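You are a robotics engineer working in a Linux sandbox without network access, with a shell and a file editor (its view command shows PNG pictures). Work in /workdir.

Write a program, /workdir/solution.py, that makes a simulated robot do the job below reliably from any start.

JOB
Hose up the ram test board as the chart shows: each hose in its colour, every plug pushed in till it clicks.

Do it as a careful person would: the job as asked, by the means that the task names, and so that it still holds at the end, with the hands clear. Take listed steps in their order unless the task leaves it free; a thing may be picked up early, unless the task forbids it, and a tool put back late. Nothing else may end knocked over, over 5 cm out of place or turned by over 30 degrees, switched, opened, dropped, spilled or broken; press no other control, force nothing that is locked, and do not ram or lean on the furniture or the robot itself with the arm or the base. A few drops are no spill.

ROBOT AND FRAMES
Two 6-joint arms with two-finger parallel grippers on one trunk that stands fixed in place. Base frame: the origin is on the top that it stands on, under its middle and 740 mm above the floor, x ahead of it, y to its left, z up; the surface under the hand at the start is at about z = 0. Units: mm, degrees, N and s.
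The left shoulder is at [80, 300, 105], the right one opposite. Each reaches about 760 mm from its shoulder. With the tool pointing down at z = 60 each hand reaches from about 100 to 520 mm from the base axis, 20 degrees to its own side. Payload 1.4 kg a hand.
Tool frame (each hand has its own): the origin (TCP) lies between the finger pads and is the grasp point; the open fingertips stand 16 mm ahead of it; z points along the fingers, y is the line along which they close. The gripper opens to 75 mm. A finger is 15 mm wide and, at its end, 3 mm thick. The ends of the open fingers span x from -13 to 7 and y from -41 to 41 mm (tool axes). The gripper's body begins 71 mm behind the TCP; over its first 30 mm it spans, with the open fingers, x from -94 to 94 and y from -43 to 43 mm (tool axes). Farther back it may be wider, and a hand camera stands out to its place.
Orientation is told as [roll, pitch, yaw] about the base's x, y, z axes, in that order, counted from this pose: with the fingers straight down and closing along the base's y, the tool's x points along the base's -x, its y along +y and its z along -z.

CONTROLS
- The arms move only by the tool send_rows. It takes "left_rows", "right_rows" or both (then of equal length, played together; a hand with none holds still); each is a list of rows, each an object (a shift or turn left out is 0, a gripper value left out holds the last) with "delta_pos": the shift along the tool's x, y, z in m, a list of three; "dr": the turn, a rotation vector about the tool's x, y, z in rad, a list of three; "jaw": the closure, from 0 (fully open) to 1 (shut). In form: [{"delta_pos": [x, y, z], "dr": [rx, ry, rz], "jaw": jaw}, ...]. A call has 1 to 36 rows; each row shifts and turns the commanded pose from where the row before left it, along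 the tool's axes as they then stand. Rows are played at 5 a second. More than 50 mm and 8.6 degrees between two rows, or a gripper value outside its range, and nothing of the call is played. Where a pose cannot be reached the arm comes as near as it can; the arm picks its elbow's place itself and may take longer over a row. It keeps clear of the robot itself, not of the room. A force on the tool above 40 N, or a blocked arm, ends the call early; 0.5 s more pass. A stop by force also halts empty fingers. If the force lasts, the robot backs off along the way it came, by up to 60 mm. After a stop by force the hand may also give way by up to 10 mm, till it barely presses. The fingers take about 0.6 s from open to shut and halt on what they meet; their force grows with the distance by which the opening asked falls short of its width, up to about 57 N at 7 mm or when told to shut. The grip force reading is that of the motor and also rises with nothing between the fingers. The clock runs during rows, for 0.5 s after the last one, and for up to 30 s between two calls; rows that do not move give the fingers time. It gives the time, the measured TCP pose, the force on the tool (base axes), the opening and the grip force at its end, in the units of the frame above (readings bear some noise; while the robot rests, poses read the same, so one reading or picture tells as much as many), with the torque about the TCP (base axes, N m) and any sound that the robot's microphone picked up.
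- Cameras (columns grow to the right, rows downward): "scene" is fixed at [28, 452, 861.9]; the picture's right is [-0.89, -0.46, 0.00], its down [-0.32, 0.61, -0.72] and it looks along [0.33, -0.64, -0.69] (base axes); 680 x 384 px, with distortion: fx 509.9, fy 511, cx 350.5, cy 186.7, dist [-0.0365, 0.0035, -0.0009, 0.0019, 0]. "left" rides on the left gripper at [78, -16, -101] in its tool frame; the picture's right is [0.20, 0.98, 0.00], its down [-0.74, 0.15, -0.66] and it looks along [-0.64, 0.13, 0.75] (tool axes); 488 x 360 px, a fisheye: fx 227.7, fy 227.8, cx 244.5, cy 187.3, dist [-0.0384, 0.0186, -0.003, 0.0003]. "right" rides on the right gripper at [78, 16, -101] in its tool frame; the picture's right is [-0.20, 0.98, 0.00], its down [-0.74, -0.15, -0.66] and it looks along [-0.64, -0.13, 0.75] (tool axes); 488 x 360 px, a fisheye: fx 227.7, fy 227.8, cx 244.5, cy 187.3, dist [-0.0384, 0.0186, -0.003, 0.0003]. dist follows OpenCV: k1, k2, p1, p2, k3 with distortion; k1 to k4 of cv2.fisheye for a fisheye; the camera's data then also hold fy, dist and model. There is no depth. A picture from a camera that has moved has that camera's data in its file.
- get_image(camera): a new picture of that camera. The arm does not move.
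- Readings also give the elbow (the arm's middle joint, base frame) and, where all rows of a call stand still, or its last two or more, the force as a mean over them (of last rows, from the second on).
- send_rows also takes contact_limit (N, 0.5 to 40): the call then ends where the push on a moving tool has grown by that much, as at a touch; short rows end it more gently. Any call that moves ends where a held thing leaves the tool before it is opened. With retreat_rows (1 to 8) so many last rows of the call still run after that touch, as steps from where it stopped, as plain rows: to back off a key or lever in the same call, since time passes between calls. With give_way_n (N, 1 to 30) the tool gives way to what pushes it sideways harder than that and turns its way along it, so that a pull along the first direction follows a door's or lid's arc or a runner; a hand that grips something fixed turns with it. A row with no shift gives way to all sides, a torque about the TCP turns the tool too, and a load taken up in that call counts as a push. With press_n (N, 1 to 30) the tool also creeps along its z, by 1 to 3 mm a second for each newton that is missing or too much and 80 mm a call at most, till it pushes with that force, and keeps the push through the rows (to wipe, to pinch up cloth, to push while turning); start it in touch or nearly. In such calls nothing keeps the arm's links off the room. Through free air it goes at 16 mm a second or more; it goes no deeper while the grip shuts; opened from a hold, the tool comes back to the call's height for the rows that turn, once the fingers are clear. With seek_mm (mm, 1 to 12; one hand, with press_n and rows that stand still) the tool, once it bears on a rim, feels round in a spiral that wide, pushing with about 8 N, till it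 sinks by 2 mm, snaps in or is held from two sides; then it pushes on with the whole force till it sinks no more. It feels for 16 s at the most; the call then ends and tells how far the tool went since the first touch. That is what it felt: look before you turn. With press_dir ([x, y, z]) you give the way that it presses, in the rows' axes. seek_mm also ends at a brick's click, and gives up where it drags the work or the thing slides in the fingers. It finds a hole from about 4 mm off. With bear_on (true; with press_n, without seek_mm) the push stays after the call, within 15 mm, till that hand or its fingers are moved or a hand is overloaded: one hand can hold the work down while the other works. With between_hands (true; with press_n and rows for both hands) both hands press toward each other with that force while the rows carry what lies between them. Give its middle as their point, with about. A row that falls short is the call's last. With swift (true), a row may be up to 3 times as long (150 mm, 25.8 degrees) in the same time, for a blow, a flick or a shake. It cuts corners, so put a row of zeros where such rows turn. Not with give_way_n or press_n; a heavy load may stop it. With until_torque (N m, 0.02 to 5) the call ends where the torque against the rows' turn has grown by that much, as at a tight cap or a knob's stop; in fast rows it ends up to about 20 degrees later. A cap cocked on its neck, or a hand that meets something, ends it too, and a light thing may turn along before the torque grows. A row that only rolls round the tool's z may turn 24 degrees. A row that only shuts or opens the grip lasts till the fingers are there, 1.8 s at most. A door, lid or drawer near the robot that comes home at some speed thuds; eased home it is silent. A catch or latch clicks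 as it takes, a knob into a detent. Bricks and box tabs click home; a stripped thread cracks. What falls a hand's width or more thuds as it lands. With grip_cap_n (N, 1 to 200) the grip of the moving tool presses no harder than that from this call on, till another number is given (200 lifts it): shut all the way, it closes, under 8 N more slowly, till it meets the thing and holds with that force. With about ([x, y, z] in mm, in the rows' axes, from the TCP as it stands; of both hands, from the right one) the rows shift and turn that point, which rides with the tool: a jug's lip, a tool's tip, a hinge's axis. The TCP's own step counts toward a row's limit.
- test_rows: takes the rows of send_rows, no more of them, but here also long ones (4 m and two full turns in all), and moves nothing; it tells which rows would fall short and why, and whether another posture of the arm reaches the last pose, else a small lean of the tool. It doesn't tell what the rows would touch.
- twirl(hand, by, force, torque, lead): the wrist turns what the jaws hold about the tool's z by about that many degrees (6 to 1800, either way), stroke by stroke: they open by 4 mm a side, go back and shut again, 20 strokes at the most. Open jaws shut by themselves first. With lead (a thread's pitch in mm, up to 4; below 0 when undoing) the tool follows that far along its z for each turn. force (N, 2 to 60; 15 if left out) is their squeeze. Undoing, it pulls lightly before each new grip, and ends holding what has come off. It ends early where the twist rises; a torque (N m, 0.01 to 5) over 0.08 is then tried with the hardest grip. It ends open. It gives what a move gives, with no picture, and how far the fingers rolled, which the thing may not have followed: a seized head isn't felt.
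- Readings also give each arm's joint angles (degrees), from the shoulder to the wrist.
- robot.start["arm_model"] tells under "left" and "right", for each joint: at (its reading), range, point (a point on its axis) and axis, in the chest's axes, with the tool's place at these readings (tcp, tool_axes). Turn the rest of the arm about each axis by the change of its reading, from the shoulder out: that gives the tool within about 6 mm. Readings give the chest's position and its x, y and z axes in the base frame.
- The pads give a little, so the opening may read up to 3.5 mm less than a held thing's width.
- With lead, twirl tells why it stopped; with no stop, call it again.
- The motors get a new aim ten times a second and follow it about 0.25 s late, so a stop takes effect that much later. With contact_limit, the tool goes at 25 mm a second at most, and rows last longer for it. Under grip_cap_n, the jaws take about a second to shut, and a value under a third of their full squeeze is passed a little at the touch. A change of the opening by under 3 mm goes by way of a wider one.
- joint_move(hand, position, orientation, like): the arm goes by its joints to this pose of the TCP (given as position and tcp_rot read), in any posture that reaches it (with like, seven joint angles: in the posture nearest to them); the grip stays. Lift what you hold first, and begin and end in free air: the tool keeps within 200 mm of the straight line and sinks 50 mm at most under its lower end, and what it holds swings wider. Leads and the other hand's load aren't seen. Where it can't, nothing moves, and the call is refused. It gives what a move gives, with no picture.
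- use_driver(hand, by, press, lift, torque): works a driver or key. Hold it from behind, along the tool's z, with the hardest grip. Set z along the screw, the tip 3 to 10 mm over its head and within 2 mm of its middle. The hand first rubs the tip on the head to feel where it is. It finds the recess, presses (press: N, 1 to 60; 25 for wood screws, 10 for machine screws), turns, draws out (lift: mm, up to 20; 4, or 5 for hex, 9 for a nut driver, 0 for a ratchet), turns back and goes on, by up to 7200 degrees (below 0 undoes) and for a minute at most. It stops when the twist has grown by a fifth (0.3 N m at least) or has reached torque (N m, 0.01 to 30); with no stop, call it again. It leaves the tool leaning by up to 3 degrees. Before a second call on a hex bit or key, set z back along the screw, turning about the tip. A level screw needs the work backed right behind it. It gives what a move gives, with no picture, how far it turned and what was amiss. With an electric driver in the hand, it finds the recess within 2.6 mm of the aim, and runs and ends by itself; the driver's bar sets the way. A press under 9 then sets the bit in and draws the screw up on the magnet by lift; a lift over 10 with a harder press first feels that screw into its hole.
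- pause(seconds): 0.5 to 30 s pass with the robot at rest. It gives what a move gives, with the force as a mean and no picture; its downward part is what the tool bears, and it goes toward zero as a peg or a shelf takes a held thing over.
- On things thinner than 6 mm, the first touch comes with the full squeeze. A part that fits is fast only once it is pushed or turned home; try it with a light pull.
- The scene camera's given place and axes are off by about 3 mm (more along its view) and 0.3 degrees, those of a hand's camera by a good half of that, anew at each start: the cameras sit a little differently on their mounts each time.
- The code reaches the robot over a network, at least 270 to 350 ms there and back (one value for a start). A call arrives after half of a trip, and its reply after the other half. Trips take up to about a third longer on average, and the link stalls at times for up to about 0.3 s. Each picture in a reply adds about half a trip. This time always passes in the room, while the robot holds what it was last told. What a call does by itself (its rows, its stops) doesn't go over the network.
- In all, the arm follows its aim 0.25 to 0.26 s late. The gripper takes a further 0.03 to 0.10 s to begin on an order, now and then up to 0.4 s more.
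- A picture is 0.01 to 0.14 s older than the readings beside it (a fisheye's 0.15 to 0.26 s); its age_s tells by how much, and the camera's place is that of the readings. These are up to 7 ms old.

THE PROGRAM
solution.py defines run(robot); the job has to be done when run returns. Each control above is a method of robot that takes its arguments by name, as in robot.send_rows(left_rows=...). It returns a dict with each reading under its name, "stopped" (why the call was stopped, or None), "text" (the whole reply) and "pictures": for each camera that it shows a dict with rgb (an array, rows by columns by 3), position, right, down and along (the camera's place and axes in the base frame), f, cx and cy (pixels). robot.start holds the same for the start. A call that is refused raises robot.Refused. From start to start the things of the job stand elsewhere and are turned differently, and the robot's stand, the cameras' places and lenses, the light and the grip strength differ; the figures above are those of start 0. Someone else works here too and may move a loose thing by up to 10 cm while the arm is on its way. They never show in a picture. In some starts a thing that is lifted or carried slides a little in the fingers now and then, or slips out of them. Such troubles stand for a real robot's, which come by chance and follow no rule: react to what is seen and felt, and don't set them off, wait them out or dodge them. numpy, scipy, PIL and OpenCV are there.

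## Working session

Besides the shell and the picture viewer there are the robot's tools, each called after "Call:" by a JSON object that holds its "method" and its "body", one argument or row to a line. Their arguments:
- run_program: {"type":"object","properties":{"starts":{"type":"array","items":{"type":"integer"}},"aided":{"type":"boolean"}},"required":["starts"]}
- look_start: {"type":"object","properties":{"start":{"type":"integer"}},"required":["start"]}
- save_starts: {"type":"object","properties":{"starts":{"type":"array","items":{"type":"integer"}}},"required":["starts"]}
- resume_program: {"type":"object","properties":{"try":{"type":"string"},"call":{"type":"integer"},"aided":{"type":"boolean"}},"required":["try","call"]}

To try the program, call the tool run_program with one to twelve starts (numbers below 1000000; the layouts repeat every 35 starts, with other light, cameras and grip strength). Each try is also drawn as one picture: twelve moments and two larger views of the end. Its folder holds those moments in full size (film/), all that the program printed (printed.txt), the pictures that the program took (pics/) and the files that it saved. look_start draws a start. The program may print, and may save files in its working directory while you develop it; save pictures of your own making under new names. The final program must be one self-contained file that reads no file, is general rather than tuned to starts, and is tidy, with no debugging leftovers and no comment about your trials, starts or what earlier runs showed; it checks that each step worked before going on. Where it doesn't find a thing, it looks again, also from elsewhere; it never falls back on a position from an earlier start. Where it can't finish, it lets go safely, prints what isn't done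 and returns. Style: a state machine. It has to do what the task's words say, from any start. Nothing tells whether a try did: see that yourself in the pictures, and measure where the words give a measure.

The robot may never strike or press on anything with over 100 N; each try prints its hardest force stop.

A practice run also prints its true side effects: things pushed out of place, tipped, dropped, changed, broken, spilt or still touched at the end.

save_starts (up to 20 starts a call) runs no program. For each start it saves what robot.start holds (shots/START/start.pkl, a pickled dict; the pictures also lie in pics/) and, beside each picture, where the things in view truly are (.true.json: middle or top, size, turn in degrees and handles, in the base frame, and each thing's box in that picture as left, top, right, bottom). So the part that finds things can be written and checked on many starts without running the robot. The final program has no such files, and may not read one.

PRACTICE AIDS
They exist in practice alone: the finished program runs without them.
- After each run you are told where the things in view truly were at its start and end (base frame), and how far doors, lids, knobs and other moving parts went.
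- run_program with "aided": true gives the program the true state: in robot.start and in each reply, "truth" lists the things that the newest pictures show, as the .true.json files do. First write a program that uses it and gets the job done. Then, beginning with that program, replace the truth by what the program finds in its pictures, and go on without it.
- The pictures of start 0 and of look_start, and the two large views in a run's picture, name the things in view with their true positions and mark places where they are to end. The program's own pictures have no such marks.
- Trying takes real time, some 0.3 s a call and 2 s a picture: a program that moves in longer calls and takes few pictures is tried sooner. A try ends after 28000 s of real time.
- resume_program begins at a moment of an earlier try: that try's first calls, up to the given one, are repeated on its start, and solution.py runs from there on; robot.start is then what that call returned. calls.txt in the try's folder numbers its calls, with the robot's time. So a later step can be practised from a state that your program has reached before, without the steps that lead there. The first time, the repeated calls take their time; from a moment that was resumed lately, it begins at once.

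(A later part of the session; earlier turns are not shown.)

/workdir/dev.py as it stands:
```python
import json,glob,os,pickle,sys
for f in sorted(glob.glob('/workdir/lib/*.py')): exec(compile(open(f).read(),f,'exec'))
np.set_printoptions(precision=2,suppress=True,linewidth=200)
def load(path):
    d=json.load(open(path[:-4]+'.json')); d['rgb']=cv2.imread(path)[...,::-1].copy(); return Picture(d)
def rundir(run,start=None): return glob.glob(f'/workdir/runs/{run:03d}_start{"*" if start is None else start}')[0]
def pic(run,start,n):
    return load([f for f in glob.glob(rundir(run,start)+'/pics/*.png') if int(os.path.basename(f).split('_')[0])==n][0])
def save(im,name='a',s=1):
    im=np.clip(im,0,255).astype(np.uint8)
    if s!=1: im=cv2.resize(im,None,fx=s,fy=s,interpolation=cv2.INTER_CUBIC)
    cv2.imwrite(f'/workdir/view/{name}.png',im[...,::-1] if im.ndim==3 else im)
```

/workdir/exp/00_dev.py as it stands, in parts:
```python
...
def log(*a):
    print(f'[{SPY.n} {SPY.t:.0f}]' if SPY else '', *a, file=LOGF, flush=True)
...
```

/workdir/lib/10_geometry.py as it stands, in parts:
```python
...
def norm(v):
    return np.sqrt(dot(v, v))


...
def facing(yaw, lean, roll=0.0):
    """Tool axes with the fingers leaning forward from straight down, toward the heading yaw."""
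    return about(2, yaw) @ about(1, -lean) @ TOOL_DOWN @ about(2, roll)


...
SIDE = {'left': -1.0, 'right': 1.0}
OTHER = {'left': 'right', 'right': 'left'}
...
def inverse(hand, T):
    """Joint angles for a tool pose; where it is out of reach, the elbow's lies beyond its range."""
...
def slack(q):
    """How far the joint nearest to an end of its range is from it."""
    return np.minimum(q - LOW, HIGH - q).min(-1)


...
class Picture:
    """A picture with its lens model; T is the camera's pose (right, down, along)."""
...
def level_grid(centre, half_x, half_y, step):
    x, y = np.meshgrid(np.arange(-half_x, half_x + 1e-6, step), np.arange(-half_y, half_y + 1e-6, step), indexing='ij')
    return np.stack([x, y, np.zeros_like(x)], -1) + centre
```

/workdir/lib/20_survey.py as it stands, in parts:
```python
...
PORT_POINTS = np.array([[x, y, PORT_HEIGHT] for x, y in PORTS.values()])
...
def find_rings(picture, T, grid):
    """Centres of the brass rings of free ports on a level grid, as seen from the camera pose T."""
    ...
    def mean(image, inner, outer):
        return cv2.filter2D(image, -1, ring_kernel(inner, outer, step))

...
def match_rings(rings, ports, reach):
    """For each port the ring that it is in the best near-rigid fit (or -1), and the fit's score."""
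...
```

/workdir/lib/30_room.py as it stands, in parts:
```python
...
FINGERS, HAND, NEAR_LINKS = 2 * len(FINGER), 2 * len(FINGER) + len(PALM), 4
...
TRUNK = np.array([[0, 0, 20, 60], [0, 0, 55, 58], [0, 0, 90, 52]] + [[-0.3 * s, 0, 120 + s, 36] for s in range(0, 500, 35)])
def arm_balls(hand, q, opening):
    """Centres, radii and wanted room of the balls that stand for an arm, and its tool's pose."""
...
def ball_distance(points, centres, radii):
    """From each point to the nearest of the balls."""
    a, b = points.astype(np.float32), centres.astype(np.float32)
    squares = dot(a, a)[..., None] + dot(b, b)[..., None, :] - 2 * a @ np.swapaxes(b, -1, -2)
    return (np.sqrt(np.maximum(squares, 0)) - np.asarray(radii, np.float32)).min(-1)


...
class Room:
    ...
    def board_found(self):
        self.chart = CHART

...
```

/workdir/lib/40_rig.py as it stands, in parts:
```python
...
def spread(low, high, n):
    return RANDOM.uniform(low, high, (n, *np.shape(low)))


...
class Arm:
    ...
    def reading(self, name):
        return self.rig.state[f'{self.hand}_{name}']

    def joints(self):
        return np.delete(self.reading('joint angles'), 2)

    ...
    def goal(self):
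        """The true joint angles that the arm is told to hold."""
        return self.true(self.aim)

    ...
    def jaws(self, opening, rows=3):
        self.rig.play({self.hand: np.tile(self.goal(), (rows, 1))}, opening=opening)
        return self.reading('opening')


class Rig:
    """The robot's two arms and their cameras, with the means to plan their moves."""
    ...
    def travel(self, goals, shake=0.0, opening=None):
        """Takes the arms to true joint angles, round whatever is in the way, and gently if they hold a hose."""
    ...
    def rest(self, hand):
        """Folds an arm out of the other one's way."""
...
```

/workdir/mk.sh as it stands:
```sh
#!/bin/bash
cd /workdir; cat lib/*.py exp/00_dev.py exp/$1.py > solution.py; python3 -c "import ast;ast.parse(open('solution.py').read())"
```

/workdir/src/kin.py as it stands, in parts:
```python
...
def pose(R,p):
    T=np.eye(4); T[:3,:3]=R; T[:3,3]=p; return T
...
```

Call:
{"method": "run_program", "body": {
  "starts": [0,1,3,4,6,7,9,28],
  "aided": true
}}

```text
start 0: the program ran to its end; ended at 160 s after 38 calls; force stops 0; side effects: none; picture: runs/010_start0/film.png
truly, at the start (base frame, mm): black air hose middle [341.0, -47.0, 5.0]; black hose plug middle [176.0, -68.0, 7.0], turned -84.0 degrees; black hose plug middle [506.0, -32.0, 7.0], turned -84.0 degrees; blue air hose middle [393.0, 16.0, 5.0]; blue hose plug middle [230.0, -14.0, 8.0], turned -80.0 degrees; blue hose plug middle [556.0, 46.0, 8.0], turned -80.0 degrees; orange air hose middle [331.0, -490.0, 5.0]; orange hose plug middle [168.0, -461.0, 8.0], turned -100.0 degrees; orange hose plug middle [494.0, -520.0, 8.0], turned -100.0 degrees; blue air hose middle [337.0, -574.0, 5.0];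 blue hose plug middle [172.0, -585.0, 8.0], turned -87.0 degrees; blue hose plug middle [503.0, -563.0, 8.0], turned -86.0 degrees; orange air hose middle [271.0, -620.0, 5.0]; orange hose plug middle [109.0, -584.0, 8.0], turned -103.0 degrees; orange hose plug middle [433.0, -655.0, 8.0], turned -102.0 degrees; new gas diffuser middle [405.0, 355.0, 14.0], turned 90.0 degrees
truly, at the end (base frame, mm): black air hose middle [341.0, -47.0, 5.0]; black hose plug middle [176.0, -68.0, 7.0], turned -84.0 degrees; black hose plug middle [506.0, -32.0, 7.0], turned -84.0 degrees; blue air hose middle [393.0, 16.0, 5.0]; blue hose plug middle [230.0, -14.0, 8.0], turned -80.0 degrees; blue hose plug middle [556.0, 46.0, 8.0], turned -80.0 degrees; orange air hose middle [331.0, -490.0, 5.0]; orange hose plug middle [168.0, -461.0, 8.0], turned -100.0 degrees; orange hose plug middle [494.0, -520.0, 8.0], turned -100.0 degrees; blue air hose middle [337.0, -574.0, 5.0]; blue hose plug middle [172.0, -585.0, 8.0], turned -87.0 degrees; blue hose plug middle [503.0, -563.0, 8.0], turned -86.0 degrees; orange air hose middle [271.0, -620.0, 5.0]; orange hose plug middle [109.0, -584.0, 8.0], turned -103.0 degrees; orange hose plug middle [433.0, -655.0, 8.0], turned -102.0 degrees; new contact tip middle [315.0, 355.0, 26.0], turned 90.0 degrees

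start 1: the program ran to its end; ended at 158 s after 37 calls; force stops 0; side effects: none; picture: runs/010_start1/film.png
truly, at the start (base frame, mm): black air hose middle [267.0, 30.0, 5.0]; black hose plug middle [108.0, -14.0, 7.0], turned -76.0 degrees; black hose plug middle [429.0, 68.0, 7.0], turned -76.0 degrees; blue air hose middle [302.0, 101.0, 5.0]; blue hose plug middle [137.0, 90.0, 8.0], turned -86.0 degrees; blue hose plug middle [468.0, 112.0, 8.0], turned -86.0 degrees; orange air hose middle [244.0, -343.0, 17.0]; orange hose plug middle [109.0, -436.0, 7.0], turned -63.0 degrees; orange hose plug middle [353.0, -224.0, 33.0], turned -33.0 degrees; blue air hose middle [436.0, -387.0, 7.0]; blue hose plug middle [283.0, -330.0, 28.0], turned 75.0 degrees; blue hose plug middle [583.0, -461.0, 8.0], turned 60.0 degrees; orange air hose middle [301.0, -424.0, 6.0]; orange hose plug middle [153.0, -498.0, 7.0], turned -66.0 degrees; orange hose plug middle [450.0, -350.0, 8.0], turned -66.0 degrees; new gas diffuser middle [355.0, 455.0, 14.0], turned 90.0 degrees
truly, at the end (base frame, mm): black air hose middle [267.0, 30.0, 5.0]; black hose plug middle [108.0, -14.0, 7.0], turned -76.0 degrees; black hose plug middle [429.0, 68.0, 7.0], turned -76.0 degrees; blue air hose middle [302.0, 101.0, 5.0]; blue hose plug middle [137.0, 90.0, 8.0], turned -86.0 degrees; blue hose plug middle [468.0, 112.0, 8.0], turned -86.0 degrees; orange air hose middle [244.0, -343.0, 17.0]; orange hose plug middle [109.0, -436.0, 7.0], turned -63.0 degrees; orange hose plug middle [353.0, -224.0, 33.0], turned -33.0 degrees; blue air hose middle [436.0, -387.0, 7.0]; blue hose plug middle [283.0, -330.0, 28.0], turned 75.0 degrees; blue hose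 plug middle [583.0, -461.0, 8.0], turned 60.0 degrees; orange air hose middle [301.0, -424.0, 6.0]; orange hose plug middle [153.0, -498.0, 7.0], turned -66.0 degrees; orange hose plug middle [450.0, -350.0, 8.0], turned -66.0 degrees; wooden tip block middle [265.0, 455.0, 7.0], turned -90.0 degrees

start 3: the program ran to its end; ended at 157 s after 37 calls; force stops 0; side effects: none; picture: runs/010_start3/film.png
truly, at the start (base frame, mm): black air hose middle [456.0, 281.0, 5.0]; black hose plug middle [292.0, 260.0, 7.0], turned -84.0 degrees; black hose plug middle [621.0, 296.0, 7.0], turned -84.0 degrees; blue air hose middle [310.0, 309.0, 5.0]; blue hose plug middle [158.0, 244.0, 8.0], turned -67.0 degrees; blue hose plug middle [463.0, 373.0, 8.0], turned -67.0 degrees; orange air hose middle [374.0, -207.0, 6.0]; orange hose plug middle [209.0, -192.0, 7.0], turned -95.0 degrees; orange hose plug middle [537.0, -234.0, 8.0], turned -103.0 degrees; blue air hose middle [250.0, -229.0, 4.0]; blue hose plug middle [94.0, -173.0, 8.0], turned -111.0 degrees; blue hose plug middle [409.0, -276.0, 8.0], turned -103.0 degrees; orange air hose middle [489.0, -218.0, 5.0]; orange hose plug middle [324.0, -235.0, 8.0], turned 95.0 degrees; orange hose plug middle [654.0, -201.0, 8.0], turned 97.0 degrees; hose chart middle [629.0, 35.0, 133.0], turned -90.0 degrees
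truly, at the end (base frame, mm): black air hose middle [456.0, 281.0, 5.0]; black hose plug middle [292.0, 260.0, 7.0], turned -84.0 degrees; black hose plug middle [621.0, 296.0, 7.0], turned -84.0 degrees; blue air hose middle [310.0, 309.0, 5.0]; blue hose plug middle [158.0, 244.0, 8.0], turned -67.0 degrees; blue hose plug middle [463.0, 373.0, 8.0], turned -67.0 degrees; orange air hose middle [374.0, -207.0, 6.0]; orange hose plug middle [209.0, -192.0, 7.0], turned -95.0 degrees; orange hose plug middle [537.0, -234.0, 8.0], turned -103.0 degrees; blue air hose middle [250.0, -229.0, 4.0]; blue hose plug middle [94.0, -173.0, 8.0], turned -111.0 degrees; blue hose plug middle [409.0, -276.0, 8.0], turned -103.0 degrees; orange air hose middle [489.0, -218.0, 5.0]; orange hose plug middle [324.0, -235.0, 8.0], turned 95.0 degrees; orange hose plug middle [654.0, -201.0, 8.0], turned 97.0 degrees; hose chart middle [629.0, 35.0, 133.0], turned -90.0 degrees

start 4: the program ran to its end; ended at 459 s after 121 calls; force stops 0; side effects: none; picture: runs/010_start4/film.png
truly, at the start (base frame, mm): black air hose middle [449.0, 209.0, 5.0]; black hose plug middle [288.0, 168.0, 7.0], turned -77.0 degrees; black hose plug middle [611.0, 245.0, 7.0], turned -77.0 degrees; blue air hose middle [343.0, 202.0, 5.0]; blue hose plug middle [182.0, 162.0, 8.0], turned -76.0 degrees; blue hose plug middle [503.0, 243.0, 8.0], turned -76.0 degrees; orange air hose middle [505.0, -310.0, 5.0]; orange hose plug middle [342.0, -281.0, 8.0], turned -100.0 degrees; orange hose plug middle [668.0, -340.0, 8.0], turned -100.0 degrees; blue air hose middle [502.0, -390.0, 5.0]; blue hose plug middle [338.0, -363.0, 8.0], turned -99.0 degrees; blue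 hose plug middle [665.0, -416.0, 8.0], turned -99.0 degrees; orange air hose middle [337.0, -449.0, 5.0]; orange hose plug middle [180.0, -396.0, 8.0], turned -109.0 degrees; orange hose plug middle [494.0, -502.0, 8.0], turned -109.0 degrees; new gas diffuser middle [405.0, 555.0, 14.0], turned 90.0 degrees
truly, at the end (base frame, mm): black air hose middle [449.0, 209.0, 5.0]; black hose plug middle [288.0, 168.0, 7.0], turned -77.0 degrees; black hose plug middle [611.0, 245.0, 7.0], turned -77.0 degrees; blue air hose middle [343.0, 202.0, 5.0]; blue hose plug middle [182.0, 162.0, 8.0], turned -76.0 degrees; blue hose plug middle [503.0, 243.0, 8.0], turned -76.0 degrees; orange air hose middle [505.0, -310.0, 5.0]; orange hose plug middle [342.0, -281.0, 8.0], turned -100.0 degrees; orange hose plug middle [668.0, -340.0, 8.0], turned -100.0 degrees; blue air hose middle [502.0, -390.0, 5.0]; blue hose plug middle [338.0, -363.0, 8.0], turned -99.0 degrees; blue hose plug middle [665.0, -416.0, 8.0], turned -99.0 degrees; orange air hose middle [337.0, -449.0, 5.0]; orange hose plug middle [180.0, -396.0, 8.0], turned -109.0 degrees; orange hose plug middle [494.0, -502.0, 8.0], turned -109.0 degrees; new contact tip middle [315.0, 555.0, 26.0], turned 90.0 degrees

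start 6: the program ran to its end; ended at 159 s after 38 calls; force stops 0; side effects: none; picture: runs/010_start6/film.png
truly, at the start (base frame, mm): black air hose middle [303.0, -14.0, 5.0]; black hose plug middle [144.0, -59.0, 7.0], turned -76.0 degrees; black hose plug middle [464.0, 25.0, 7.0], turned -76.0 degrees; blue air hose middle [489.0, 100.0, 5.0]; blue hose plug middle [332.0, 154.0, 8.0], turned -109.0 degrees; blue hose plug middle [646.0, 47.0, 8.0], turned -109.0 degrees; orange air hose middle [388.0, -429.0, 5.0]; orange hose plug middle [224.0, -404.0, 8.0], turned -99.0 degrees; orange hose plug middle [551.0, -455.0, 8.0], turned -99.0 degrees; blue air hose middle [280.0, -501.0, 5.0]; blue hose plug middle [116.0, -483.0, 8.0], turned -96.0 degrees; blue hose plug middle [445.0, -519.0, 8.0], turned -96.0 degrees; orange air hose middle [401.0, -597.0, 5.0]; orange hose plug middle [238.0, -569.0, 8.0], turned -100.0 degrees; orange hose plug middle [564.0, -626.0, 8.0], turned -100.0 degrees; new gas diffuser middle [405.0, 405.0, 14.0], turned 90.0 degrees
truly, at the end (base frame, mm): black air hose middle [303.0, -14.0, 5.0]; black hose plug middle [144.0, -59.0, 7.0], turned -76.0 degrees; black hose plug middle [464.0, 25.0, 7.0], turned -76.0 degrees; blue air hose middle [489.0, 100.0, 5.0]; blue hose plug middle [332.0, 154.0, 8.0], turned -109.0 degrees; blue hose plug middle [646.0, 47.0, 8.0], turned -109.0 degrees; orange air hose middle [388.0, -429.0, 5.0]; orange hose plug middle [224.0, -404.0, 8.0], turned -99.0 degrees; orange hose plug middle [551.0, -455.0, 8.0], turned -99.0 degrees; blue air hose middle [280.0, -501.0, 5.0]; blue hose plug middle [116.0, -483.0, 8.0], turned -96.0 degrees; blue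 hose plug middle [445.0, -519.0, 8.0], turned -96.0 degrees; orange air hose middle [401.0, -597.0, 5.0]; orange hose plug middle [238.0, -569.0, 8.0], turned -100.0 degrees; orange hose plug middle [564.0, -626.0, 8.0], turned -100.0 degrees; new contact tip middle [315.0, 405.0, 26.0], turned 90.0 degrees

start 7: the program ran to its end; ended at 354 s after 98 calls; force stops 0; side effects: none; picture: runs/010_start7/film.png
truly, at the start (base frame, mm): black air hose middle [304.0, 123.0, 6.0]; black hose plug middle [138.0, 114.0, 7.0], turned -90.0 degrees; black hose plug middle [469.0, 136.0, 7.0], turned -83.0 degrees; blue air hose middle [240.0, 112.0, 4.0]; blue hose plug middle [84.0, 58.0, 8.0], turned -71.0 degrees; blue hose plug middle [397.0, 167.0, 8.0], turned -71.0 degrees; orange air hose middle [113.0, -298.0, 5.0]; orange hose plug middle [-48.0, -262.0, 8.0], turned -103.0 degrees; orange hose plug middle [275.0, -335.0, 8.0], turned -103.0 degrees; blue air hose middle [268.0, -391.0, 4.0]; blue hose plug middle [105.0, -420.0, 8.0], turned -80.0 degrees; blue hose plug middle [431.0, -361.0, 8.0], turned -80.0 degrees; orange air hose middle [141.0, -398.0, 5.0]; orange hose plug middle [-24.0, -410.0, 8.0], turned -86.0 degrees; orange hose plug middle [307.0, -395.0, 9.0], turned -92.0 degrees; hose chart middle [481.0, -115.0, 133.0], turned -90.0 degrees
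truly, at the end (base frame, mm): black air hose middle [304.0, 123.0, 6.0]; black hose plug middle [138.0, 114.0, 7.0], turned -90.0 degrees; black hose plug middle [469.0, 136.0, 7.0], turned -83.0 degrees; blue air hose middle [240.0, 112.0, 4.0]; blue hose plug middle [84.0, 58.0, 8.0], turned -71.0 degrees; blue hose plug middle [397.0, 167.0, 8.0], turned -71.0 degrees; orange air hose middle [113.0, -298.0, 5.0]; orange hose plug middle [-48.0, -262.0, 8.0], turned -103.0 degrees; orange hose plug middle [275.0, -335.0, 8.0], turned -103.0 degrees; blue air hose middle [268.0, -391.0, 4.0]; blue hose plug middle [105.0, -420.0, 8.0], turned -80.0 degrees; blue hose plug middle [431.0, -361.0, 8.0], turned -80.0 degrees; orange air hose middle [141.0, -398.0, 5.0]; orange hose plug middle [-24.0, -410.0, 8.0], turned -86.0 degrees; orange hose plug middle [307.0, -395.0, 9.0], turned -92.0 degrees; new gas diffuser middle [255.0, 505.0, 14.0], turned 90.0 degrees

start 9: the program ran to its end; ended at 156 s after 37 calls; force stops 0; side effects: none; picture: runs/010_start9/film.png
truly, at the start (base frame, mm): black air hose middle [455.0, 300.0, 5.0]; black hose plug middle [290.0, 296.0, 7.0], turned -90.0 degrees; black hose plug middle [621.0, 297.0, 7.0], turned -90.0 degrees; blue air hose middle [322.0, 367.0, 5.0]; blue hose plug middle [158.0, 347.0, 8.0], turned -83.0 degrees; blue hose plug middle [487.0, 388.0, 8.0], turned -83.0 degrees; orange air hose middle [252.0, -149.0, 6.0]; orange hose plug middle [91.0, -110.0, 7.0], turned -107.0 degrees; orange hose plug middle [415.0, -181.0, 7.0], turned -99.0 degrees; blue air hose middle [362.0, -211.0, 6.0]; blue hose plug middle [204.0, -160.0, 7.0], turned -107.0 degrees; blue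 hose plug middle [519.0, -265.0, 7.0], turned -107.0 degrees; orange air hose middle [431.0, -255.0, 7.0]; orange hose plug middle [269.0, -289.0, 7.0], turned -74.0 degrees; orange hose plug middle [596.0, -242.0, 7.0], turned -92.0 degrees; new contact tip middle [315.0, 655.0, 26.0], turned 90.0 degrees
truly, at the end (base frame, mm): black air hose middle [455.0, 300.0, 5.0]; black hose plug middle [290.0, 296.0, 7.0], turned -90.0 degrees; black hose plug middle [621.0, 297.0, 7.0], turned -90.0 degrees; blue air hose middle [322.0, 367.0, 5.0]; blue hose plug middle [158.0, 347.0, 8.0], turned -83.0 degrees; blue hose plug middle [487.0, 388.0, 8.0], turned -83.0 degrees; orange air hose middle [252.0, -149.0, 6.0]; orange hose plug middle [91.0, -110.0, 7.0], turned -107.0 degrees; orange hose plug middle [415.0, -181.0, 7.0], turned -99.0 degrees; blue air hose middle [362.0, -211.0, 6.0]; blue hose plug middle [204.0, -160.0, 7.0], turned -107.0 degrees; blue hose plug middle [519.0, -265.0, 7.0], turned -107.0 degrees; orange air hose middle [431.0, -255.0, 7.0]; orange hose plug middle [269.0, -289.0, 7.0], turned -74.0 degrees; orange hose plug middle [596.0, -242.0, 7.0], turned -92.0 degrees; hose chart middle [621.0, 27.0, 133.0], turned -93.0 degrees

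start 28: the program ran to its end; ended at 399 s after 109 calls; force stops 0; side effects: none; picture: runs/010_start28/film.png
truly, at the start (base frame, mm): black air hose middle [175.0, 81.0, 5.0]; black hose plug middle [10.0, 96.0, 7.0], turned -96.0 degrees; black hose plug middle [339.0, 61.0, 7.0], turned -97.0 degrees; blue air hose middle [355.0, 106.0, 5.0]; blue hose plug middle [190.0, 110.0, 8.0], turned -91.0 degrees; blue hose plug middle [521.0, 101.0, 8.0], turned -92.0 degrees; orange air hose middle [157.0, -430.0, 5.0]; orange hose plug middle [-4.0, -469.0, 8.0], turned -77.0 degrees; orange hose plug middle [318.0, -392.0, 8.0], turned -77.0 degrees; blue air hose middle [119.0, -408.0, 8.0]; blue hose plug middle [-38.0, -354.0, 7.0], turned -110.0 degrees; blue hose plug middle [274.0, -466.0, 8.0], turned -112.0 degrees; orange air hose middle [245.0, -514.0, 5.0]; orange hose plug middle [83.0, -549.0, 8.0], turned -78.0 degrees; orange hose plug middle [407.0, -481.0, 8.0], turned -78.0 degrees; hose chart middle [473.0, -176.0, 133.0], turned -90.0 degrees
truly, at the end (base frame, mm): black air hose middle [175.0, 81.0, 5.0]; black hose plug middle [10.0, 96.0, 7.0], turned -96.0 degrees; black hose plug middle [339.0, 61.0, 7.0], turned -97.0 degrees; blue air hose middle [355.0, 106.0, 5.0]; blue hose plug middle [190.0, 110.0, 8.0], turned -91.0 degrees; orange air hose middle [157.0, -430.0, 5.0]; orange hose plug middle [-4.0, -469.0, 8.0], turned -77.0 degrees; orange hose plug middle [318.0, -392.0, 8.0], turned -77.0 degrees; blue air hose middle [119.0, -408.0, 8.0]; blue hose plug middle [-38.0, -354.0, 7.0], turned -110.0 degrees; blue hose plug middle [274.0, -466.0, 8.0], turned -112.0 degrees; orange air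 hose middle [245.0, -514.0, 5.0]; orange hose plug middle [83.0, -549.0, 8.0], turned -78.0 degrees; orange hose plug middle [407.0, -481.0, 8.0], turned -78.0 degrees; new gas diffuser middle [255.0, 455.0, 14.0], turned 90.0 degrees; torch leaflet middle [479.0, 595.0, 133.0], turned -90.0 degrees
```

```bash
cd /workdir; cut -c1-170 runs/010_start3/log.txt | grep -v "^ \|Traceback" | tail -8;  cut -c1-170 runs/010_start7/log.txt | head -32; python3 mont.py 10:3:1-20 3 0.8
```

```text
[25 108] look left find 0 [ 300. -120.    0.]  lag [-0.4 -0.3  0.2 -0.1 -0.3 -0.3]
[28 118] look right find 0 [ 300. -120.    0.]  lag [-0.1  0.1  0.  -0.1 -0.1  0.1]
[31 130] look left find 0 [ 300. -120.    0.]  lag [-0.4 -1.   1.  -0.2  0.2 -0.3]
[34 144] look right find 0 [ 300. -120.    0.]  lag [-0.1 -0.5  0.4 -0.2  0.1  0.4]
[37 157] look left find 0 [ 300. -120.    0.]  lag [-0.2 -0.2  0.3 -0.3 -0.4  0.2]
<run_path>.Setback: the board is not in sight

[37 157] done 217.48067378997803 12.247397018
[4 19] look right find 0 [ 300. -120.    0.]  lag [-0.3 -0.3  0.5 -0.3 -0.3  0.4]
[7 32] look left find 0 [ 300. -120.    0.]  lag [-0.3 -0.7  0.6  0.1 -0.3 -0.1]
[10 42] look right find 0 [ 300. -120.    0.]  lag [-0.4 -0.3  0.7 -0.3 -0.2 -0.5]
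[13 54] look left find 8 [ 240.1 -122.5   -0.7] [-0. -0. -0.  0. -0.  0.] lag [-0.4 -1.2  1.4 -0.9 -0.1 -0.2]
[15 59] look left cal 10 [ 239.2 -123.4   -0.9] [ 0.1  0.1  0.1  0.3 -0.7  0.3] lag [-0.2  0.   0.6 -0.2  0.1 -0. ]
[19 73] look left cal 10 [ 239.1 -122.7   -1.2] [ 0.  -0.   0.1 -0.  -0.3  0.4] lag [-0.1  0.2  0.6 -0.5  0.1 -0.1]
[21 82] look left cal 9 [ 238.4 -124.5   -0.9] [ 0.1  0.1  0.1 -0.  -0.2 -0.5] lag [ 0.2 -0.1  0.4 -0.4  0.2  0. ]
[24 93] look left cal 10 [ 238.3 -124.8   -1. ] [ 0.1 -0.   0.  -0.  -0.2 -0.2] lag [ 0.2 -0.1  0.6 -0.3  0.1  0.1]
[26 102] look left cal 5 [ 237.  -124.1   -0.8] [ 0.2 -0.1 -0.1  0.3 -1.1  0.3] lag [ 0.1  0.   0.3 -0.   0.   0.1]
[28 110] look left cal 10 [ 236.1 -123.9   -0.8] [ 0.1 -0.1 -0.1 -0.3  0.3 -1.2] lag [ 0.1 -0.2  0.  -0.3  0.2  0. ]
[32 124] look left cal 7 [ 236.4 -123.4   -0.8] [-0.1  0.  -0.  -0.1  0.7  0.1] lag [ 0.1  0.   0.1 -0.   0.5  0.2]
[34 131] look left cal 7 [ 237.  -123.4   -0.8] [ 0.  -0.2  0.3  0.2  0.   0.3] lag [ 0.   0.6  0.1 -0.4  0.4  0.1]
[38 149] look right cal 9 [ 244.2 -120.7    0.2] [-0.1 -0.  -0.   0.1 -0.1 -0.1] lag [ 0.1 -0.1  0.3 -0.   0.1  0.2]
[40 158] look right cal 7 [ 244.  -121.1    0.2] [-0.   0.1  0.   0.1  0.   0.2] lag [ 0.2 -0.  -0.   0.1 -0.   0.2]
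[43 168] look right cal 10 [ 244.  -121.6    0.2] [ 0.1  0.3  0.   0.3 -0.   0.5] lag [ 0.4 -0.1  0.1 -0.   0.2  0.2]
[47 181] look right cal 10 [ 244.  -121.8    0.2] [-0.1 -0.1 -0.1 -0.3  0.   0. ] lag [-0.   0.   0.4 -0.2  0.2  0. ]
[49 190] look right cal 8 [ 244.1 -121.5    0.2] [ 0.3 -0.2  0.2 -0.  -0.7  0.2] lag [ 0.1  0.1  0.  -0.  -0.1  0.1]
[53 207] look right cal 7 [ 244.1 -121.5    0.2] [ 0.3  0.   0.1  0.3 -0.3 -0.7] lag [-0.  -0.2 -0.   0.1  0.1  0.1]
[55 215] look right cal 10 [ 244.4 -121.6    0.2] [-0.3  0.1 -0.  -0.3 -0.1  0. ] lag [-0.2  0.1  0.  -0.  -0.1  0. ]
[57 219] look right cal 10 [ 244.5 -121.6    0.2] [-0.1 -0.1 -0.   0.3 -0.2 -0.1] lag [-0.2  0.3  0.2 -0.1 -0.1 -0.1]
[59 226] look right scan 3 [ 242.9 -122.     0. ] [-0.3 -0.2  0.1 -0.3  1.   0.5] lag [ 0.1 -0.  -0.5 -0.1 -0.5  0.3]
[64 241] look right scan 5 [ 242.2 -122.1   -0.1] [ 0.4 -0.   0.   0.4 -0.5 -0.7] lag [ 0.2 -0.1  0.5 -0.1  0.5 -0.4]
[69 259] scanned right 6
[76 285]    call send_rows  {'right hand out of reach, approached as far as the arm can': "row 11 (row 11: the arm would meet the robot's body; short by 15.0 mm and 4.0 d
[77 286]    call send_rows  {'right hand out of reach, approached as far as the arm can': "row 2 (row 2: the arm would meet the robot's body; short by 10.0 mm and 1.0 deg
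[83 302] look left scan 3 [ 241.8 -122.1    0.1] [ 0.4 -0.2 -0.2 -0.7 -0.6 -0.7] lag [-0.5 -0.9  0.   0.3 -0.5 -0.4]
[85 308] look left scan 8 [ 241.5 -121.9    0.2] [-0.3  0.2 -0.3 -0.2  0.4  0.9] lag [ 0.3 -0.4  0.9 -0.8 -0.2  1. ]
[87 316] look left scan 2 [ 241.4 -121.8    0.2] [-0.2  0.1 -0.   0.2  0.3 -0. ] lag [ 0.7  0.2  0.6 -0.4 -0.2  0.9]
[89 323] scanned left 4
[91 329] look left close 5 [ 241.2 -122.     0.3] [-0.2  0.2 -0.2  0.7  0.8  0.5] lag [ 0.3  0.   0.2 -0.3  0.1  0.4]
[93 335] look left close 3 [ 241.1 -121.8    0.3] [ 0.2  0.3  0.1  0.6 -0.6  0.4] lag [ 0.1  0.4 -0.  -0.1  0.2  0. ]
[95 339] look left close 2 [ 241.2 -121.8    0.3] [ 0.2  0.1  0.2  0.5 -0.5 -0.1] lag [ 0.4  0.4 -0.2  0.4  0.2  0.5]
```

View /workdir/view/a.png

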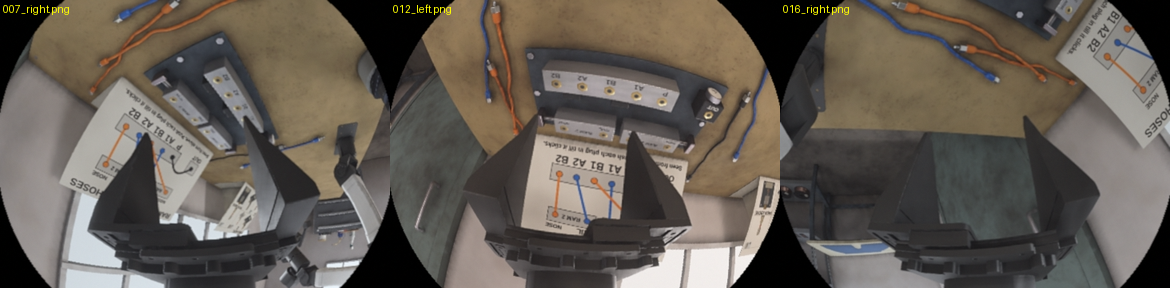

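```bash
cd /workdir; cat >> dev.py <<'E'
BOARDS={**{k:(230,-120) for k in(7,34)},28:(228,-166),29:(242,-22),8:(284,-169),26:(284,-169),0:(385,-270),30:(385,-270),6:(385,-215),33:(385,-215),18:(340,-226),**{k:(383,-70) for k in(4,21,24,32)},31:(380,-120),**{k:(338,-122) for k in(16,17,25)},1:(336,-166)}
def board_of(s): return BOARDS.get(s%35,(385,30))
def shots(run,start,tag=None):
    d=rundir(run,start); out=[]
    for n,a in pickle.load(open(d+'/pics.pkl','rb')).items():
        if tag and not a['tag'].startswith(tag): continue
        p=Picture.__new__(Picture); p.__dict__.update(a); p.n=n; p.rgb=cv2.imread(f'{d}/pics/{n:03d}_{p.hand}.png')[...,::-1].copy(); out.append(p)
    return out
E
cat > q.py <<'E'
from dev import *
for s in (0,1,3,4,6,7,9,28):
    row=[]
    for p in shots(10,s,'find')[:6]:
        r=find_rings(p,p.T,level_grid([300,-120,43],250,400,1.0)); m,sc=match_rings(r,PORT_POINTS+[300,-120,0],300)
        c=(r[m[m>=0]]-PORT_POINTS[m>=0]).mean(0)[:2]-board_of(s) if sc else np.zeros(2)
        row.append(f'{len(r)}/{(m>=0).sum()} {sc:.1f} {c.round().astype(int)}')
    print(s,' | '.join(row))
E
python3 q.py; grep -h "would meet" runs/010*/log.txt | cut -c1-330 | head
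```

```text
[85 328]    call send_rows  {'left hand out of reach, approached as far as the arm can': "row 6 (row 6: the arm would meet the robot's body; short by 14.0 mm and 4.0 degrees)"}
[76 285]    call send_rows  {'right hand out of reach, approached as far as the arm can': "row 11 (row 11: the arm would meet the robot's body; short by 15.0 mm and 4.0 degrees)"}
[77 286]    call send_rows  {'right hand out of reach, approached as far as the arm can': "row 2 (row 2: the arm would meet the robot's body; short by 10.0 mm and 1.0 degrees)"}[ WARN:0@0.645] global loadsave.cpp:275 findDecoder imread_('/workdir/runs/010_start0/pics/005_right.png'): can't open/read file: check file path/integrity
Traceback (most recent call last):
  File "/workdir/q.py", line 4, in <module>
    for p in shots(10,s,'find')[:6]:
             ~~~~~^^^^^^^^^^^^^
  File "/workdir/dev.py", line 19, in shots
    p=Picture.__new__(Picture); p.__dict__.update(a); p.n=n; p.rgb=cv2.imread(f'{d}/pics/{n:03d}_{p.hand}.png')[...,::-1].copy(); out.append(p)
                                                                   ~~~~~~~~~~~~~~~~~~~~~~~~~~~~~~~~~~~~~~~~~~~~^^^^^^^^^^
TypeError: 'NoneType' object is not subscriptable
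```

```bash
cd /workdir; ls runs/010_start0/pics | grep png | tr '\n' ' '; head -14 runs/010_start0/calls.txt | cut -c1-150; head -3 runs/010_start0/log.txt | cut -c1-100; ls runs/010_start7/pics | grep png | tr '\n' ' '; grep -h "would meet" -B1 -A1 runs/010_start{7,4,28}/log.txt | cut -c1-120
```

```text
000_left.png 000_right.png 000_scene.png 008_right.png 013_left.png 017_right.png 022_left.png 027_right.png 032_left.png 036_right.png 041_left.png 045_right.png 050_left.png 054_right.png 058_left.png 1 8.2 s send_rows
2 15.2 s send_rows
3 20.1 s send_rows
4 26.6 s send_rows
5 26.9 s get_image
6 33.8 s send_rows
7 40.2 s send_rows
8 40.5 s get_image
9 46.7 s send_rows
10 49.8 s send_rows
11 50.2 s get_image
12 53.9 s send_rows
13 62.0 s send_rows
14 62.4 s get_image
[5 27] look right find 0 [ 300. -120.    0.]  lag [-0.   0.1 -0.  -0.1 -0.2  0.5]
[8 40] look left find 0 [ 300. -120.    0.]  lag [-0.4 -0.3  0.1 -0.  -0.3 -0.2]
[11 50] look right find 0 [ 300. -120.    0.]  lag [ 0.3  0.1 -0.  -0.1 -0.2 -0. ]
000_left.png 000_right.png 000_scene.png 006_right.png 011_left.png 015_right.png 020_left.png 023_left.png 028_left.png 031_left.png 035_left.png 038_left.png 041_left.png 046_left.png 049_left.png 055_right.png 058_right.png 062_right.png 067_right.png 070_right.png 075_right.png 077_right.png 080_right.png 082_right.png 084_right.png 088_right.png 090_right.png 094_right.png 096_right.png 099_right.png 101_right.png 104_right.png 108_left.png 110_left.png 112_left.png 115_left.png 117_left.png 119_left.png 122_left.png 124_left.png 126_left.png [69 259] scanned right 6
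[76 285]    call send_rows  {'right hand out of reach, approached as far as the arm can': "row 11 (row 11: the arm would
[77 286]    call send_rows  {'right hand out of reach, approached as far as the arm can': "row 2 (row 2: the arm would m
[83 302] look left scan 3 [ 241.8 -122.1    0.1] [ 0.4 -0.2 -0.2 -0.7 -0.6 -0.7] lag [-0.5 -0.9  0.   0.3 -0.5 -0.4]
--
[84 325] look left close 3 [ 230.8 -170.1   -0.3] [-0.1  0.2 -0.2  0.4  0.3  0.2] lag [-0.1 -0.3  0.5 -0.4  0.1 -0. ]
[85 328]    call send_rows  {'left hand out of reach, approached as far as the arm can': "row 6 (row 6: the arm would me
[86 328] look left close 4 [ 230.7 -170.    -0.3] [ 0.   0.2 -0.1  0.2  0.1  0.4] lag [-25.8  22.4  -6.    0.4 -12.5 -49
```

```bash
cd /workdir; python3 - <<'E'
s=open('dev.py').read()
s=s.replace("for n,a in pickle.load(open(d+'/pics.pkl','rb')).items():","fs=sorted(glob.glob(d+'/pics/*.png'),key=lambda f:int(os.path.basename(f).split('_')[0]))[3:]\n    for (n,a),f in zip(pickle.load(open(d+'/pics.pkl','rb')).items(),[f for f in fs if 'scene' not in f]):").replace("cv2.imread(f'{d}/pics/{n:03d}_{p.hand}.png')","cv2.imread(f)")
open('dev.py','w').write(s)
E
python3 q.py; cat > q2.py <<'E'
from dev import *
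for s,n,h in((28,86,'left'),(7,83,'right')):
    p=[p for p in shots(10,s) if p.n<=n][-1]; print(p.n,p.hand,p.q)
    c,r=p.arms[list(SIDE).index(h)]; oc,orad=p.arms[1-list(SIDE).index(h)]
    for name,d in (('trunk',ball_distance(c,TRUNK[:,:3],TRUNK[:,3])-r),('own',ball_distance(c[:HAND],c[HAND+5:],r[HAND+5:])-r[:HAND]),('other',ball_distance(c,oc,orad)-r)):
        print(name,d.min().round(),d.argmin(),c[d.argmin()])
    print(c[0],c[HAND-1],c[HAND],c[HAND+3],c[HAND+8])
E
python3 q2.py
```

```text
0 4/4 3.8 [-3 -5] | 6/6 4.7 [ -2 -32] | 4/4 3.8 [-6 -4] | 7/7 5.3 [ -2 -33] | 1/0 0.0 [0 0] | 0/0 0.0 [0 0]
1 9/8 7.6 [  1 -12] | 9/9 6.6 [ 18 -42] | 7/7 6.7 [-16  -7] | 9/9 7.1 [  4 -37] | 8/6 5.6 [ 11 -12] | 1/0 0.0 [0 0]
3 2/2 1.9 [  -3 -132] | 8/8 7.3 [ -7 -13] | 1/0 0.0 [0 0] | 9/9 8.1 [ -8 -14] | 8/8 7.7 [-1 -2] | 8/8 7.8 [  0 -12]
4 7/7 6.6 [ -5 -19] | 9/9 8.1 [  6 -16] | 5/5 4.8 [-18 -10] | 9/9 8.3 [ -3 -13] | 10/10 9.1 [  2 -18] | 3/3 2.9 [15 -4]
6 8/8 7.7 [ 4 -7] | 3/3 2.9 [ -2 -13] | 9/9 8.6 [ 10 -14] | 4/4 3.8 [ -1 -14] | 5/5 4.8 [-2 -4] | 0/0 0.0 [0 0]
7 7/7 6.7 [-3 -8] | 12/10 9.6 [ 6 10] | 4/3 2.9 [-7  2] | 8/8 7.9 [10 -2]
9 5/5 4.4 [-17 -25] | 9/7 5.5 [  9 -38] | 2/0 0.0 [0 0] | 9/9 6.6 [  9 -40] | 7/7 6.1 [-13 -23] | 8/7 6.2 [ 18 -10]
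28 7/7 6.9 [12  3] | 10/9 8.8 [11 -9] | 6/6 5.9 [13 -5] | 9/9 8.8 [ 6 -7] | 2/2 1.9 [ 7 88] | 3/3 2.9 [14 -9]
86 left [ 65.67  -1.58 127.94  70.02  80.48  39.88]
trunk 42.0 23 [62.01 90.49 83.11]
own 66.0 2 [ 86.57 182.82  56.06]
other 274.0 46 [176.06  41.35 183.12]
[ 81.89 182.86  46.82] [ 19.77 145.69 188.44] [151.71  95.61 200.65] [160.27  76.52 271.63] [ 65.   288.86 368.89]
83 left [  5.2  -20.84 129.8   62.7   62.48 100.47]
trunk 198.0 57 [  60. -300.   51.]
own 119.0 40 [-234.91 -660.27  233.87]
other 433.0 56 [  60. -300.  105.]
[-195.39 -735.06   91.74] [-151.61 -601.8   147.61] [-231.75 -646.    255.73] [-207.46 -617.19  319.42] [ -44.93 -424.44  327.06]
```

```bash
cd /workdir; cat > exp/e4.py <<'E'

def run(robot):
    rig = Rig(robot); L, R = rig.arms['left'], rig.arms['right']; out = []
    rig.survey.x[3:] = 0; rig.survey.x[:2] = 385, 30; rig.room.board_found(); L.doubt = R.doubt = 5
    def probe(arm, tools, tag, n):
        qs = inverse(arm.hand, tools); qs = qs[slack(qs) > 5][:n]
        for q in qs:
            mid = (arm.goal() + q) / 2
            path = np.vstack([np.linspace(arm.goal(), mid, 9)[1:], np.linspace(mid, q, 29)[1:]])
            rows, _ = arm.rows(path)
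            try: r = robot.test_rows(**{arm.hand + '_rows': rows})
            except robot.Refused as e: log('refused', str(e)[:100]); continue
            out.append(dict(tag=tag, hand=arm.hand, path=path, other=rig.arms[OTHER[arm.hand]].joints(), text=r['text'], op=arm.reading('opening')))
        pickle.dump(out, open('probe.pkl', 'wb'))
    def rnd(lo, hi, n=6000): return pose(facing(spread(-180, 180, n), spread(-40, 80, n), spread(-40, 40, n)), spread(lo, hi, n))
    rig.rest('right'); rig.travel({'left': inverse('left', pose(facing(-30, 40), [270, 200, 200]))})
    probe(L, rnd([-60, -60, 20], [120, 120, 300]), 'trunk', 130)
    probe(L, rnd([-50, 200, 10], [200, 420, 120]), 'base', 130)
    probe(L, rnd([-350, 300, 20], [0, 650, 300]), 'back', 60)
    rig.travel({'left': inverse('left', pose(facing(-30, 50), [260, 260, 200]))})
    rig.travel({'right': inverse('right', pose(facing(65, 58), [380, 30, 150]))}); R.jaws(15); L.jaws(15)
    n = 6000; probe(L, pose(facing(spread(-90, 10, n), spread(40, 70, n), spread(-20, 20, n)), spread([230, -90, 90], [400, 60, 300], n)), 'arm', 150)
    for o in out[:3]: log(o['text'][:600])
E
./mk.sh e4
```

```text
(no output)
```

Call:
{"method": "run_program", "body": {
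  "starts": [3],
  "aided": true
}}

```text
start 3: the program ran to its end; ended at 179 s after 476 calls; force stops 0; side effects: none; picture: runs/011_start3/film.png
truly, at the start (base frame, mm): black air hose middle [456.0, 281.0, 5.0]; black hose plug middle [292.0, 260.0, 7.0], turned -84.0 degrees; black hose plug middle [621.0, 296.0, 7.0], turned -84.0 degrees; blue air hose middle [310.0, 309.0, 5.0]; blue hose plug middle [158.0, 244.0, 8.0], turned -67.0 degrees; blue hose plug middle [463.0, 373.0, 8.0], turned -67.0 degrees; orange air hose middle [374.0, -207.0, 6.0]; orange hose plug middle [209.0, -192.0, 7.0], turned -95.0 degrees; orange hose plug middle [537.0, -234.0, 8.0], turned -103.0 degrees; blue air hose middle [250.0, -229.0, 4.0]; blue hose plug middle [94.0, -173.0, 8.0], turned -111.0 degrees; blue hose plug middle [409.0, -276.0, 8.0], turned -103.0 degrees; orange air hose middle [489.0, -218.0, 5.0]; orange hose plug middle [324.0, -235.0, 8.0], turned 95.0 degrees; orange hose plug middle [654.0, -201.0, 8.0], turned 97.0 degrees; hose chart middle [629.0, 35.0, 133.0], turned -90.0 degrees
truly, at the end (base frame, mm): black air hose middle [456.0, 281.0, 5.0]; black hose plug middle [292.0, 260.0, 7.0], turned -84.0 degrees; black hose plug middle [621.0, 296.0, 7.0], turned -84.0 degrees; blue air hose middle [310.0, 309.0, 5.0]; blue hose plug middle [158.0, 244.0, 8.0], turned -67.0 degrees; blue hose plug middle [463.0, 373.0, 8.0], turned -67.0 degrees; orange air hose middle [374.0, -207.0, 6.0]; orange hose plug middle [209.0, -192.0, 7.0], turned -95.0 degrees; orange hose plug middle [537.0, -234.0, 8.0], turned -103.0 degrees; blue air hose middle [250.0, -229.0, 4.0]; blue hose plug middle [94.0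, -173.0, 8.0], turned -111.0 degrees; blue hose plug middle [409.0, -276.0, 8.0], turned -103.0 degrees; orange air hose middle [489.0, -218.0, 5.0]; orange hose plug middle [654.0, -201.0, 8.0], turned 97.0 degrees; hose chart middle [629.0, 35.0, 133.0], turned -90.0 degrees; new contact tip middle [315.0, 655.0, 26.0], turned 90.0 degrees
```

```bash
cd /workdir; cat > q2.py <<'E'
from dev import *
import re,collections
O=pickle.load(open('runs/011_start3/probe.pkl','rb'))
print(collections.Counter((o['tag'],re.sub(r'[\d.]+','N',o['text'])[:60]) for o in O).most_common(8))
print([o['text'][:420] for o in O if 'short by' in o['text']][:1])
E
python3 q2.py
```

```text
[(('arm', 'every row is in reach'), 92), (('base', 'left hand would fall short: row N, N, N, N, N, N, N, N, N, N'), 70), (('trunk', 'every row is in reach'), 62), (('back', 'every row is in reach'), 53), (('base', 'every row is in reach'), 37), (('trunk', 'left hand would fall short: row N, N, N, N, N, N, N, N, N, N'), 32), (('arm', 'left hand would fall short: row N, N, N, N, N, N, N, N, N, N'), 15), (('trunk', 'left hand would fall short: row N, N, N, N, N, N (row N: the'), 7)]
["left hand would fall short: row 25, 26, 27, 28, 29, 30, 31, 32, 33, 34, 35, 36 (row 25: the arm would meet the robot's body; short by 5.0 mm and 1.0 degrees; no clear posture reaches the last pose from here)"]
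```

```bash
cd /workdir; cat > q2.py <<'E'
from dev import *
import re,collections
O=pickle.load(open('runs/011_start3/probe.pkl','rb'))
print(collections.Counter((o['tag'],re.search(r'\(row \d+: ([^;]*)',o['text']).group(1)) for o in O if 'short' in o['text']))
def clear(o,q):
    c,r,_,T=arm_balls('left',q,o['op']); oc,orad,_,_=arm_balls('right',o['other'],o['op'])
    ds={'trunk':ball_distance(c,TRUNK[:,:3],TRUNK[:,3])-r,'own':ball_distance(c[:HAND],c[HAND+5:],r[HAND+5:])-r[:HAND],'other':ball_distance(c,oc,orad)-r}
    k=min(ds,key=lambda k:ds[k].min()); return k,round(float(ds[k].min())),int(ds[k].argmin()),c[ds[k].argmin()].round()
for tag in('trunk','base','back','arm'):
    hit=[];ok=[]
    for o in O:
        if o['tag']!=tag: continue
        m=re.search(r"\(row (\d+): the arm would meet",o['text'])
        if m: hit.append(clear(o,o['path'][int(m.group(1))-1]))
        elif 'every' in o['text']: ok.append(clear(o,o['path'][-1]))
    hit.sort(key=lambda h:-h[1]); ok.sort(key=lambda h:h[1])
    print(tag,len(hit),'hit clearances',[h[1] for h in hit][::max(1,len(hit)//12)],'ok',[h[1] for h in ok[:10]]); print('  ',[(h[0],h[1],h[2],h[3].astype(int).tolist()) for h in hit[:9]])
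E
python3 q2.py
```

```text
Counter({('base', "the arm would meet the robot's body"): 93, ('trunk', "the arm would meet the robot's body"): 68, ('arm', 'the arm would meet the other arm'): 58, ('back', "the arm would meet the robot's body"): 7})
trunk 68 hit clearances [13, -18, -24, -26, -27, -28, -29, -30, -31, -32, -33, -35, -37, -40] ok [-37, -24, -23, -20, -20, -19, -16, -14, -10, -9]
   [('trunk', 13, 29, [1, 58, 178]), ('trunk', -5, 1, [52, 15, 47]), ('trunk', -11, 17, [51, -5, 34]), ('trunk', -14, 3, [-7, 26, 152]), ('trunk', -14, 43, [-60, 33, 245]), ('trunk', -18, 32, [47, -18, 104]), ('trunk', -22, 43, [2, 26, 138]), ('trunk', -22, 19, [22, 25, 98]), ('trunk', -23, 37, [-5, -14, 215])]
base 93 hit clearances [43, 25, 19, 17, 14, 13, 9, 6, 4, 1, -3, -6, -7, -10] ok [-4, -3, 1, 4, 5, 6, 8, 10, 10, 16]
   [('own', 43, 43, [157, 249, 123]), ('own', 35, 43, [139, 356, 172]), ('own', 34, 41, [145, 338, 123]), ('trunk', 33, 29, [42, 78, 134]), ('own', 33, 26, [93, 391, 114]), ('own', 29, 26, [106, 380, 93]), ('own', 28, 11, [15, 224, 82]), ('own', 25, 26, [147, 314, 114]), ('own', 25, 8, [116, 367, 66])]
back 7 hit clearances [26, 7, 5, -27, -29, -35, -40] ok [29, 43, 45, 48, 49, 55, 63, 67, 70, 73]
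   [('own', 26, 23, [10, 373, 65]), ('own', 7, 43, [104, 333, 156]), ('own', 5, 29, [39, 359, 133]), ('trunk', -27, 0, [-14, -8, 190]), ('trunk', -29, 17, [-2, 6, 151]), ('trunk', -35, 0, [-20, -2, 189]), ('trunk', -40, 29, [-32, 8, 221])]
arm 58 hit clearances [7, -3, -8, -13, -15, -16, -18, -21, -23, -25, -27, -28, -30, -33, -40] ok [-30, -30, -28, -27, -27, -26, -26, -26, -25, -24]
   [('other', 7, 7, [278, -62, 308]), ('other', 1, 16, [297, -60, 295]), ('other', 0, 25, [245, -80, 326]), ('other', -1, 22, [383, -22, 323]), ('other', -3, 16, [298, -59, 281]), ('other', -3, 24, [348, -11, 325]), ('other', -5, 14, [308, -40, 249]), ('other', -6, 25, [371, -16, 338]), ('other', -8, 7, [296, -59, 274])]
```

```bash
cd /workdir; cat > q2.py <<'E'
from dev import *
import re,collections
from scipy.optimize import minimize
O=pickle.load(open('runs/011_start3/probe.pkl','rb'))
Q=[];Y=[]
for o in O:
    if o['tag']=='arm': continue
    m=re.search(r"short: row ([\d, ]+)\(",o['text']); k=int(m.group(1).split(',')[0])-1 if m else 36
    if m: Q.append(o['path'][k]);Y.append(1)
    for j in range(max(k-3,0),k): Q.append(o['path'][j]);Y.append(0)
Q=np.array(Q);Y=np.array(Y); c,r,_,T=arm_balls('left',Q,75)
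tr=(ball_distance(c,TRUNK[:,:3],TRUNK[:,3])-r).min(1)
D=norm(c[:,:HAND,None]-c[:,None,HAND+3:])-r[:HAND,None]-r[HAND+3:]
sel=(Y==1)&(tr>0)
for i in np.flatnonzero(sel)[np.argsort(-D[sel][:,:,2:].min((1,2)))][:14]:
    a,b=np.unravel_index(D[i,:,2:].argmin(),D[i,:,2:].shape); print(Q[i].round(),int(tr[i]),int(D[i,a,b+2]),a,b+5,D[i].min(0).round().astype(int))
E
python3 q2.py
```

```text
[ 67. -20. 139.  67.  63. -63.] 51 43 43 12 [ 28  59  98 142 185 200 163 109  61  43  55]
[ 84. -31. 139.  63.  83.  27.] 32 41 43 11 [ 30  63 103 148 174 167 122  72  42  49  58]
[-84. -15. 138.  63.  80.  22.] 186 35 43 11 [ 30  63 103 141 167 158 113  63  35  50  53]
[-54. -51. 159.  44.  92.  39.] 59 33 41 12 [ 30  74 119 167 212 232 184 126  70  34  44]
[-67. -32. 139.  65.  94. -54.] 112 33 26 12 [ 30  62 101 146 186 182 140  93  65  33  46]
[-48. -28. 144.  62.  97. -59.] 138 28 26 12 [ 30  64 104 149 193 194 152 105  69  29  33]
[123. -37. 148.  57.  93.  58.] 62 27 11 12 [ 30  67 109 155 198 215 171 120  72  28  29]
[-117.  -23.  145.   61.   93.  -59.] 186 25 23 13 [ 30  65 106 151 194 200 156 106  70  28  25]
[-53. -32. 147.  59.  82.  42.] 120 24 8 13 [ 30  66 107 152 196 194 150 100  65  26  25]
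[-33. -51. 146.  63.  66. -70.] 114 24 26 12 [ 29  62 102 147 191 206 164 115  65  25  44]
[ 22. -36. 148.  60.  94.  43.] 140 22 11 12 [ 30  65 106 152 195 205 158 103  59  23  24]
[-52. -47. 146.  64. 115.  64.] 74 21 11 12 [ 28  61 101 146 189 205 162 112  60  22  38]
[-50. -32. 142.  66.  84. -57.] 120 21 26 12 [ 30  61 100 145 188 192 147  95  58  22  32]
[-82. -34. 139.  65.  90. -36.] 107 21 43 11 [ 30  62 101 145 169 159 111  57  21  28  51]
```

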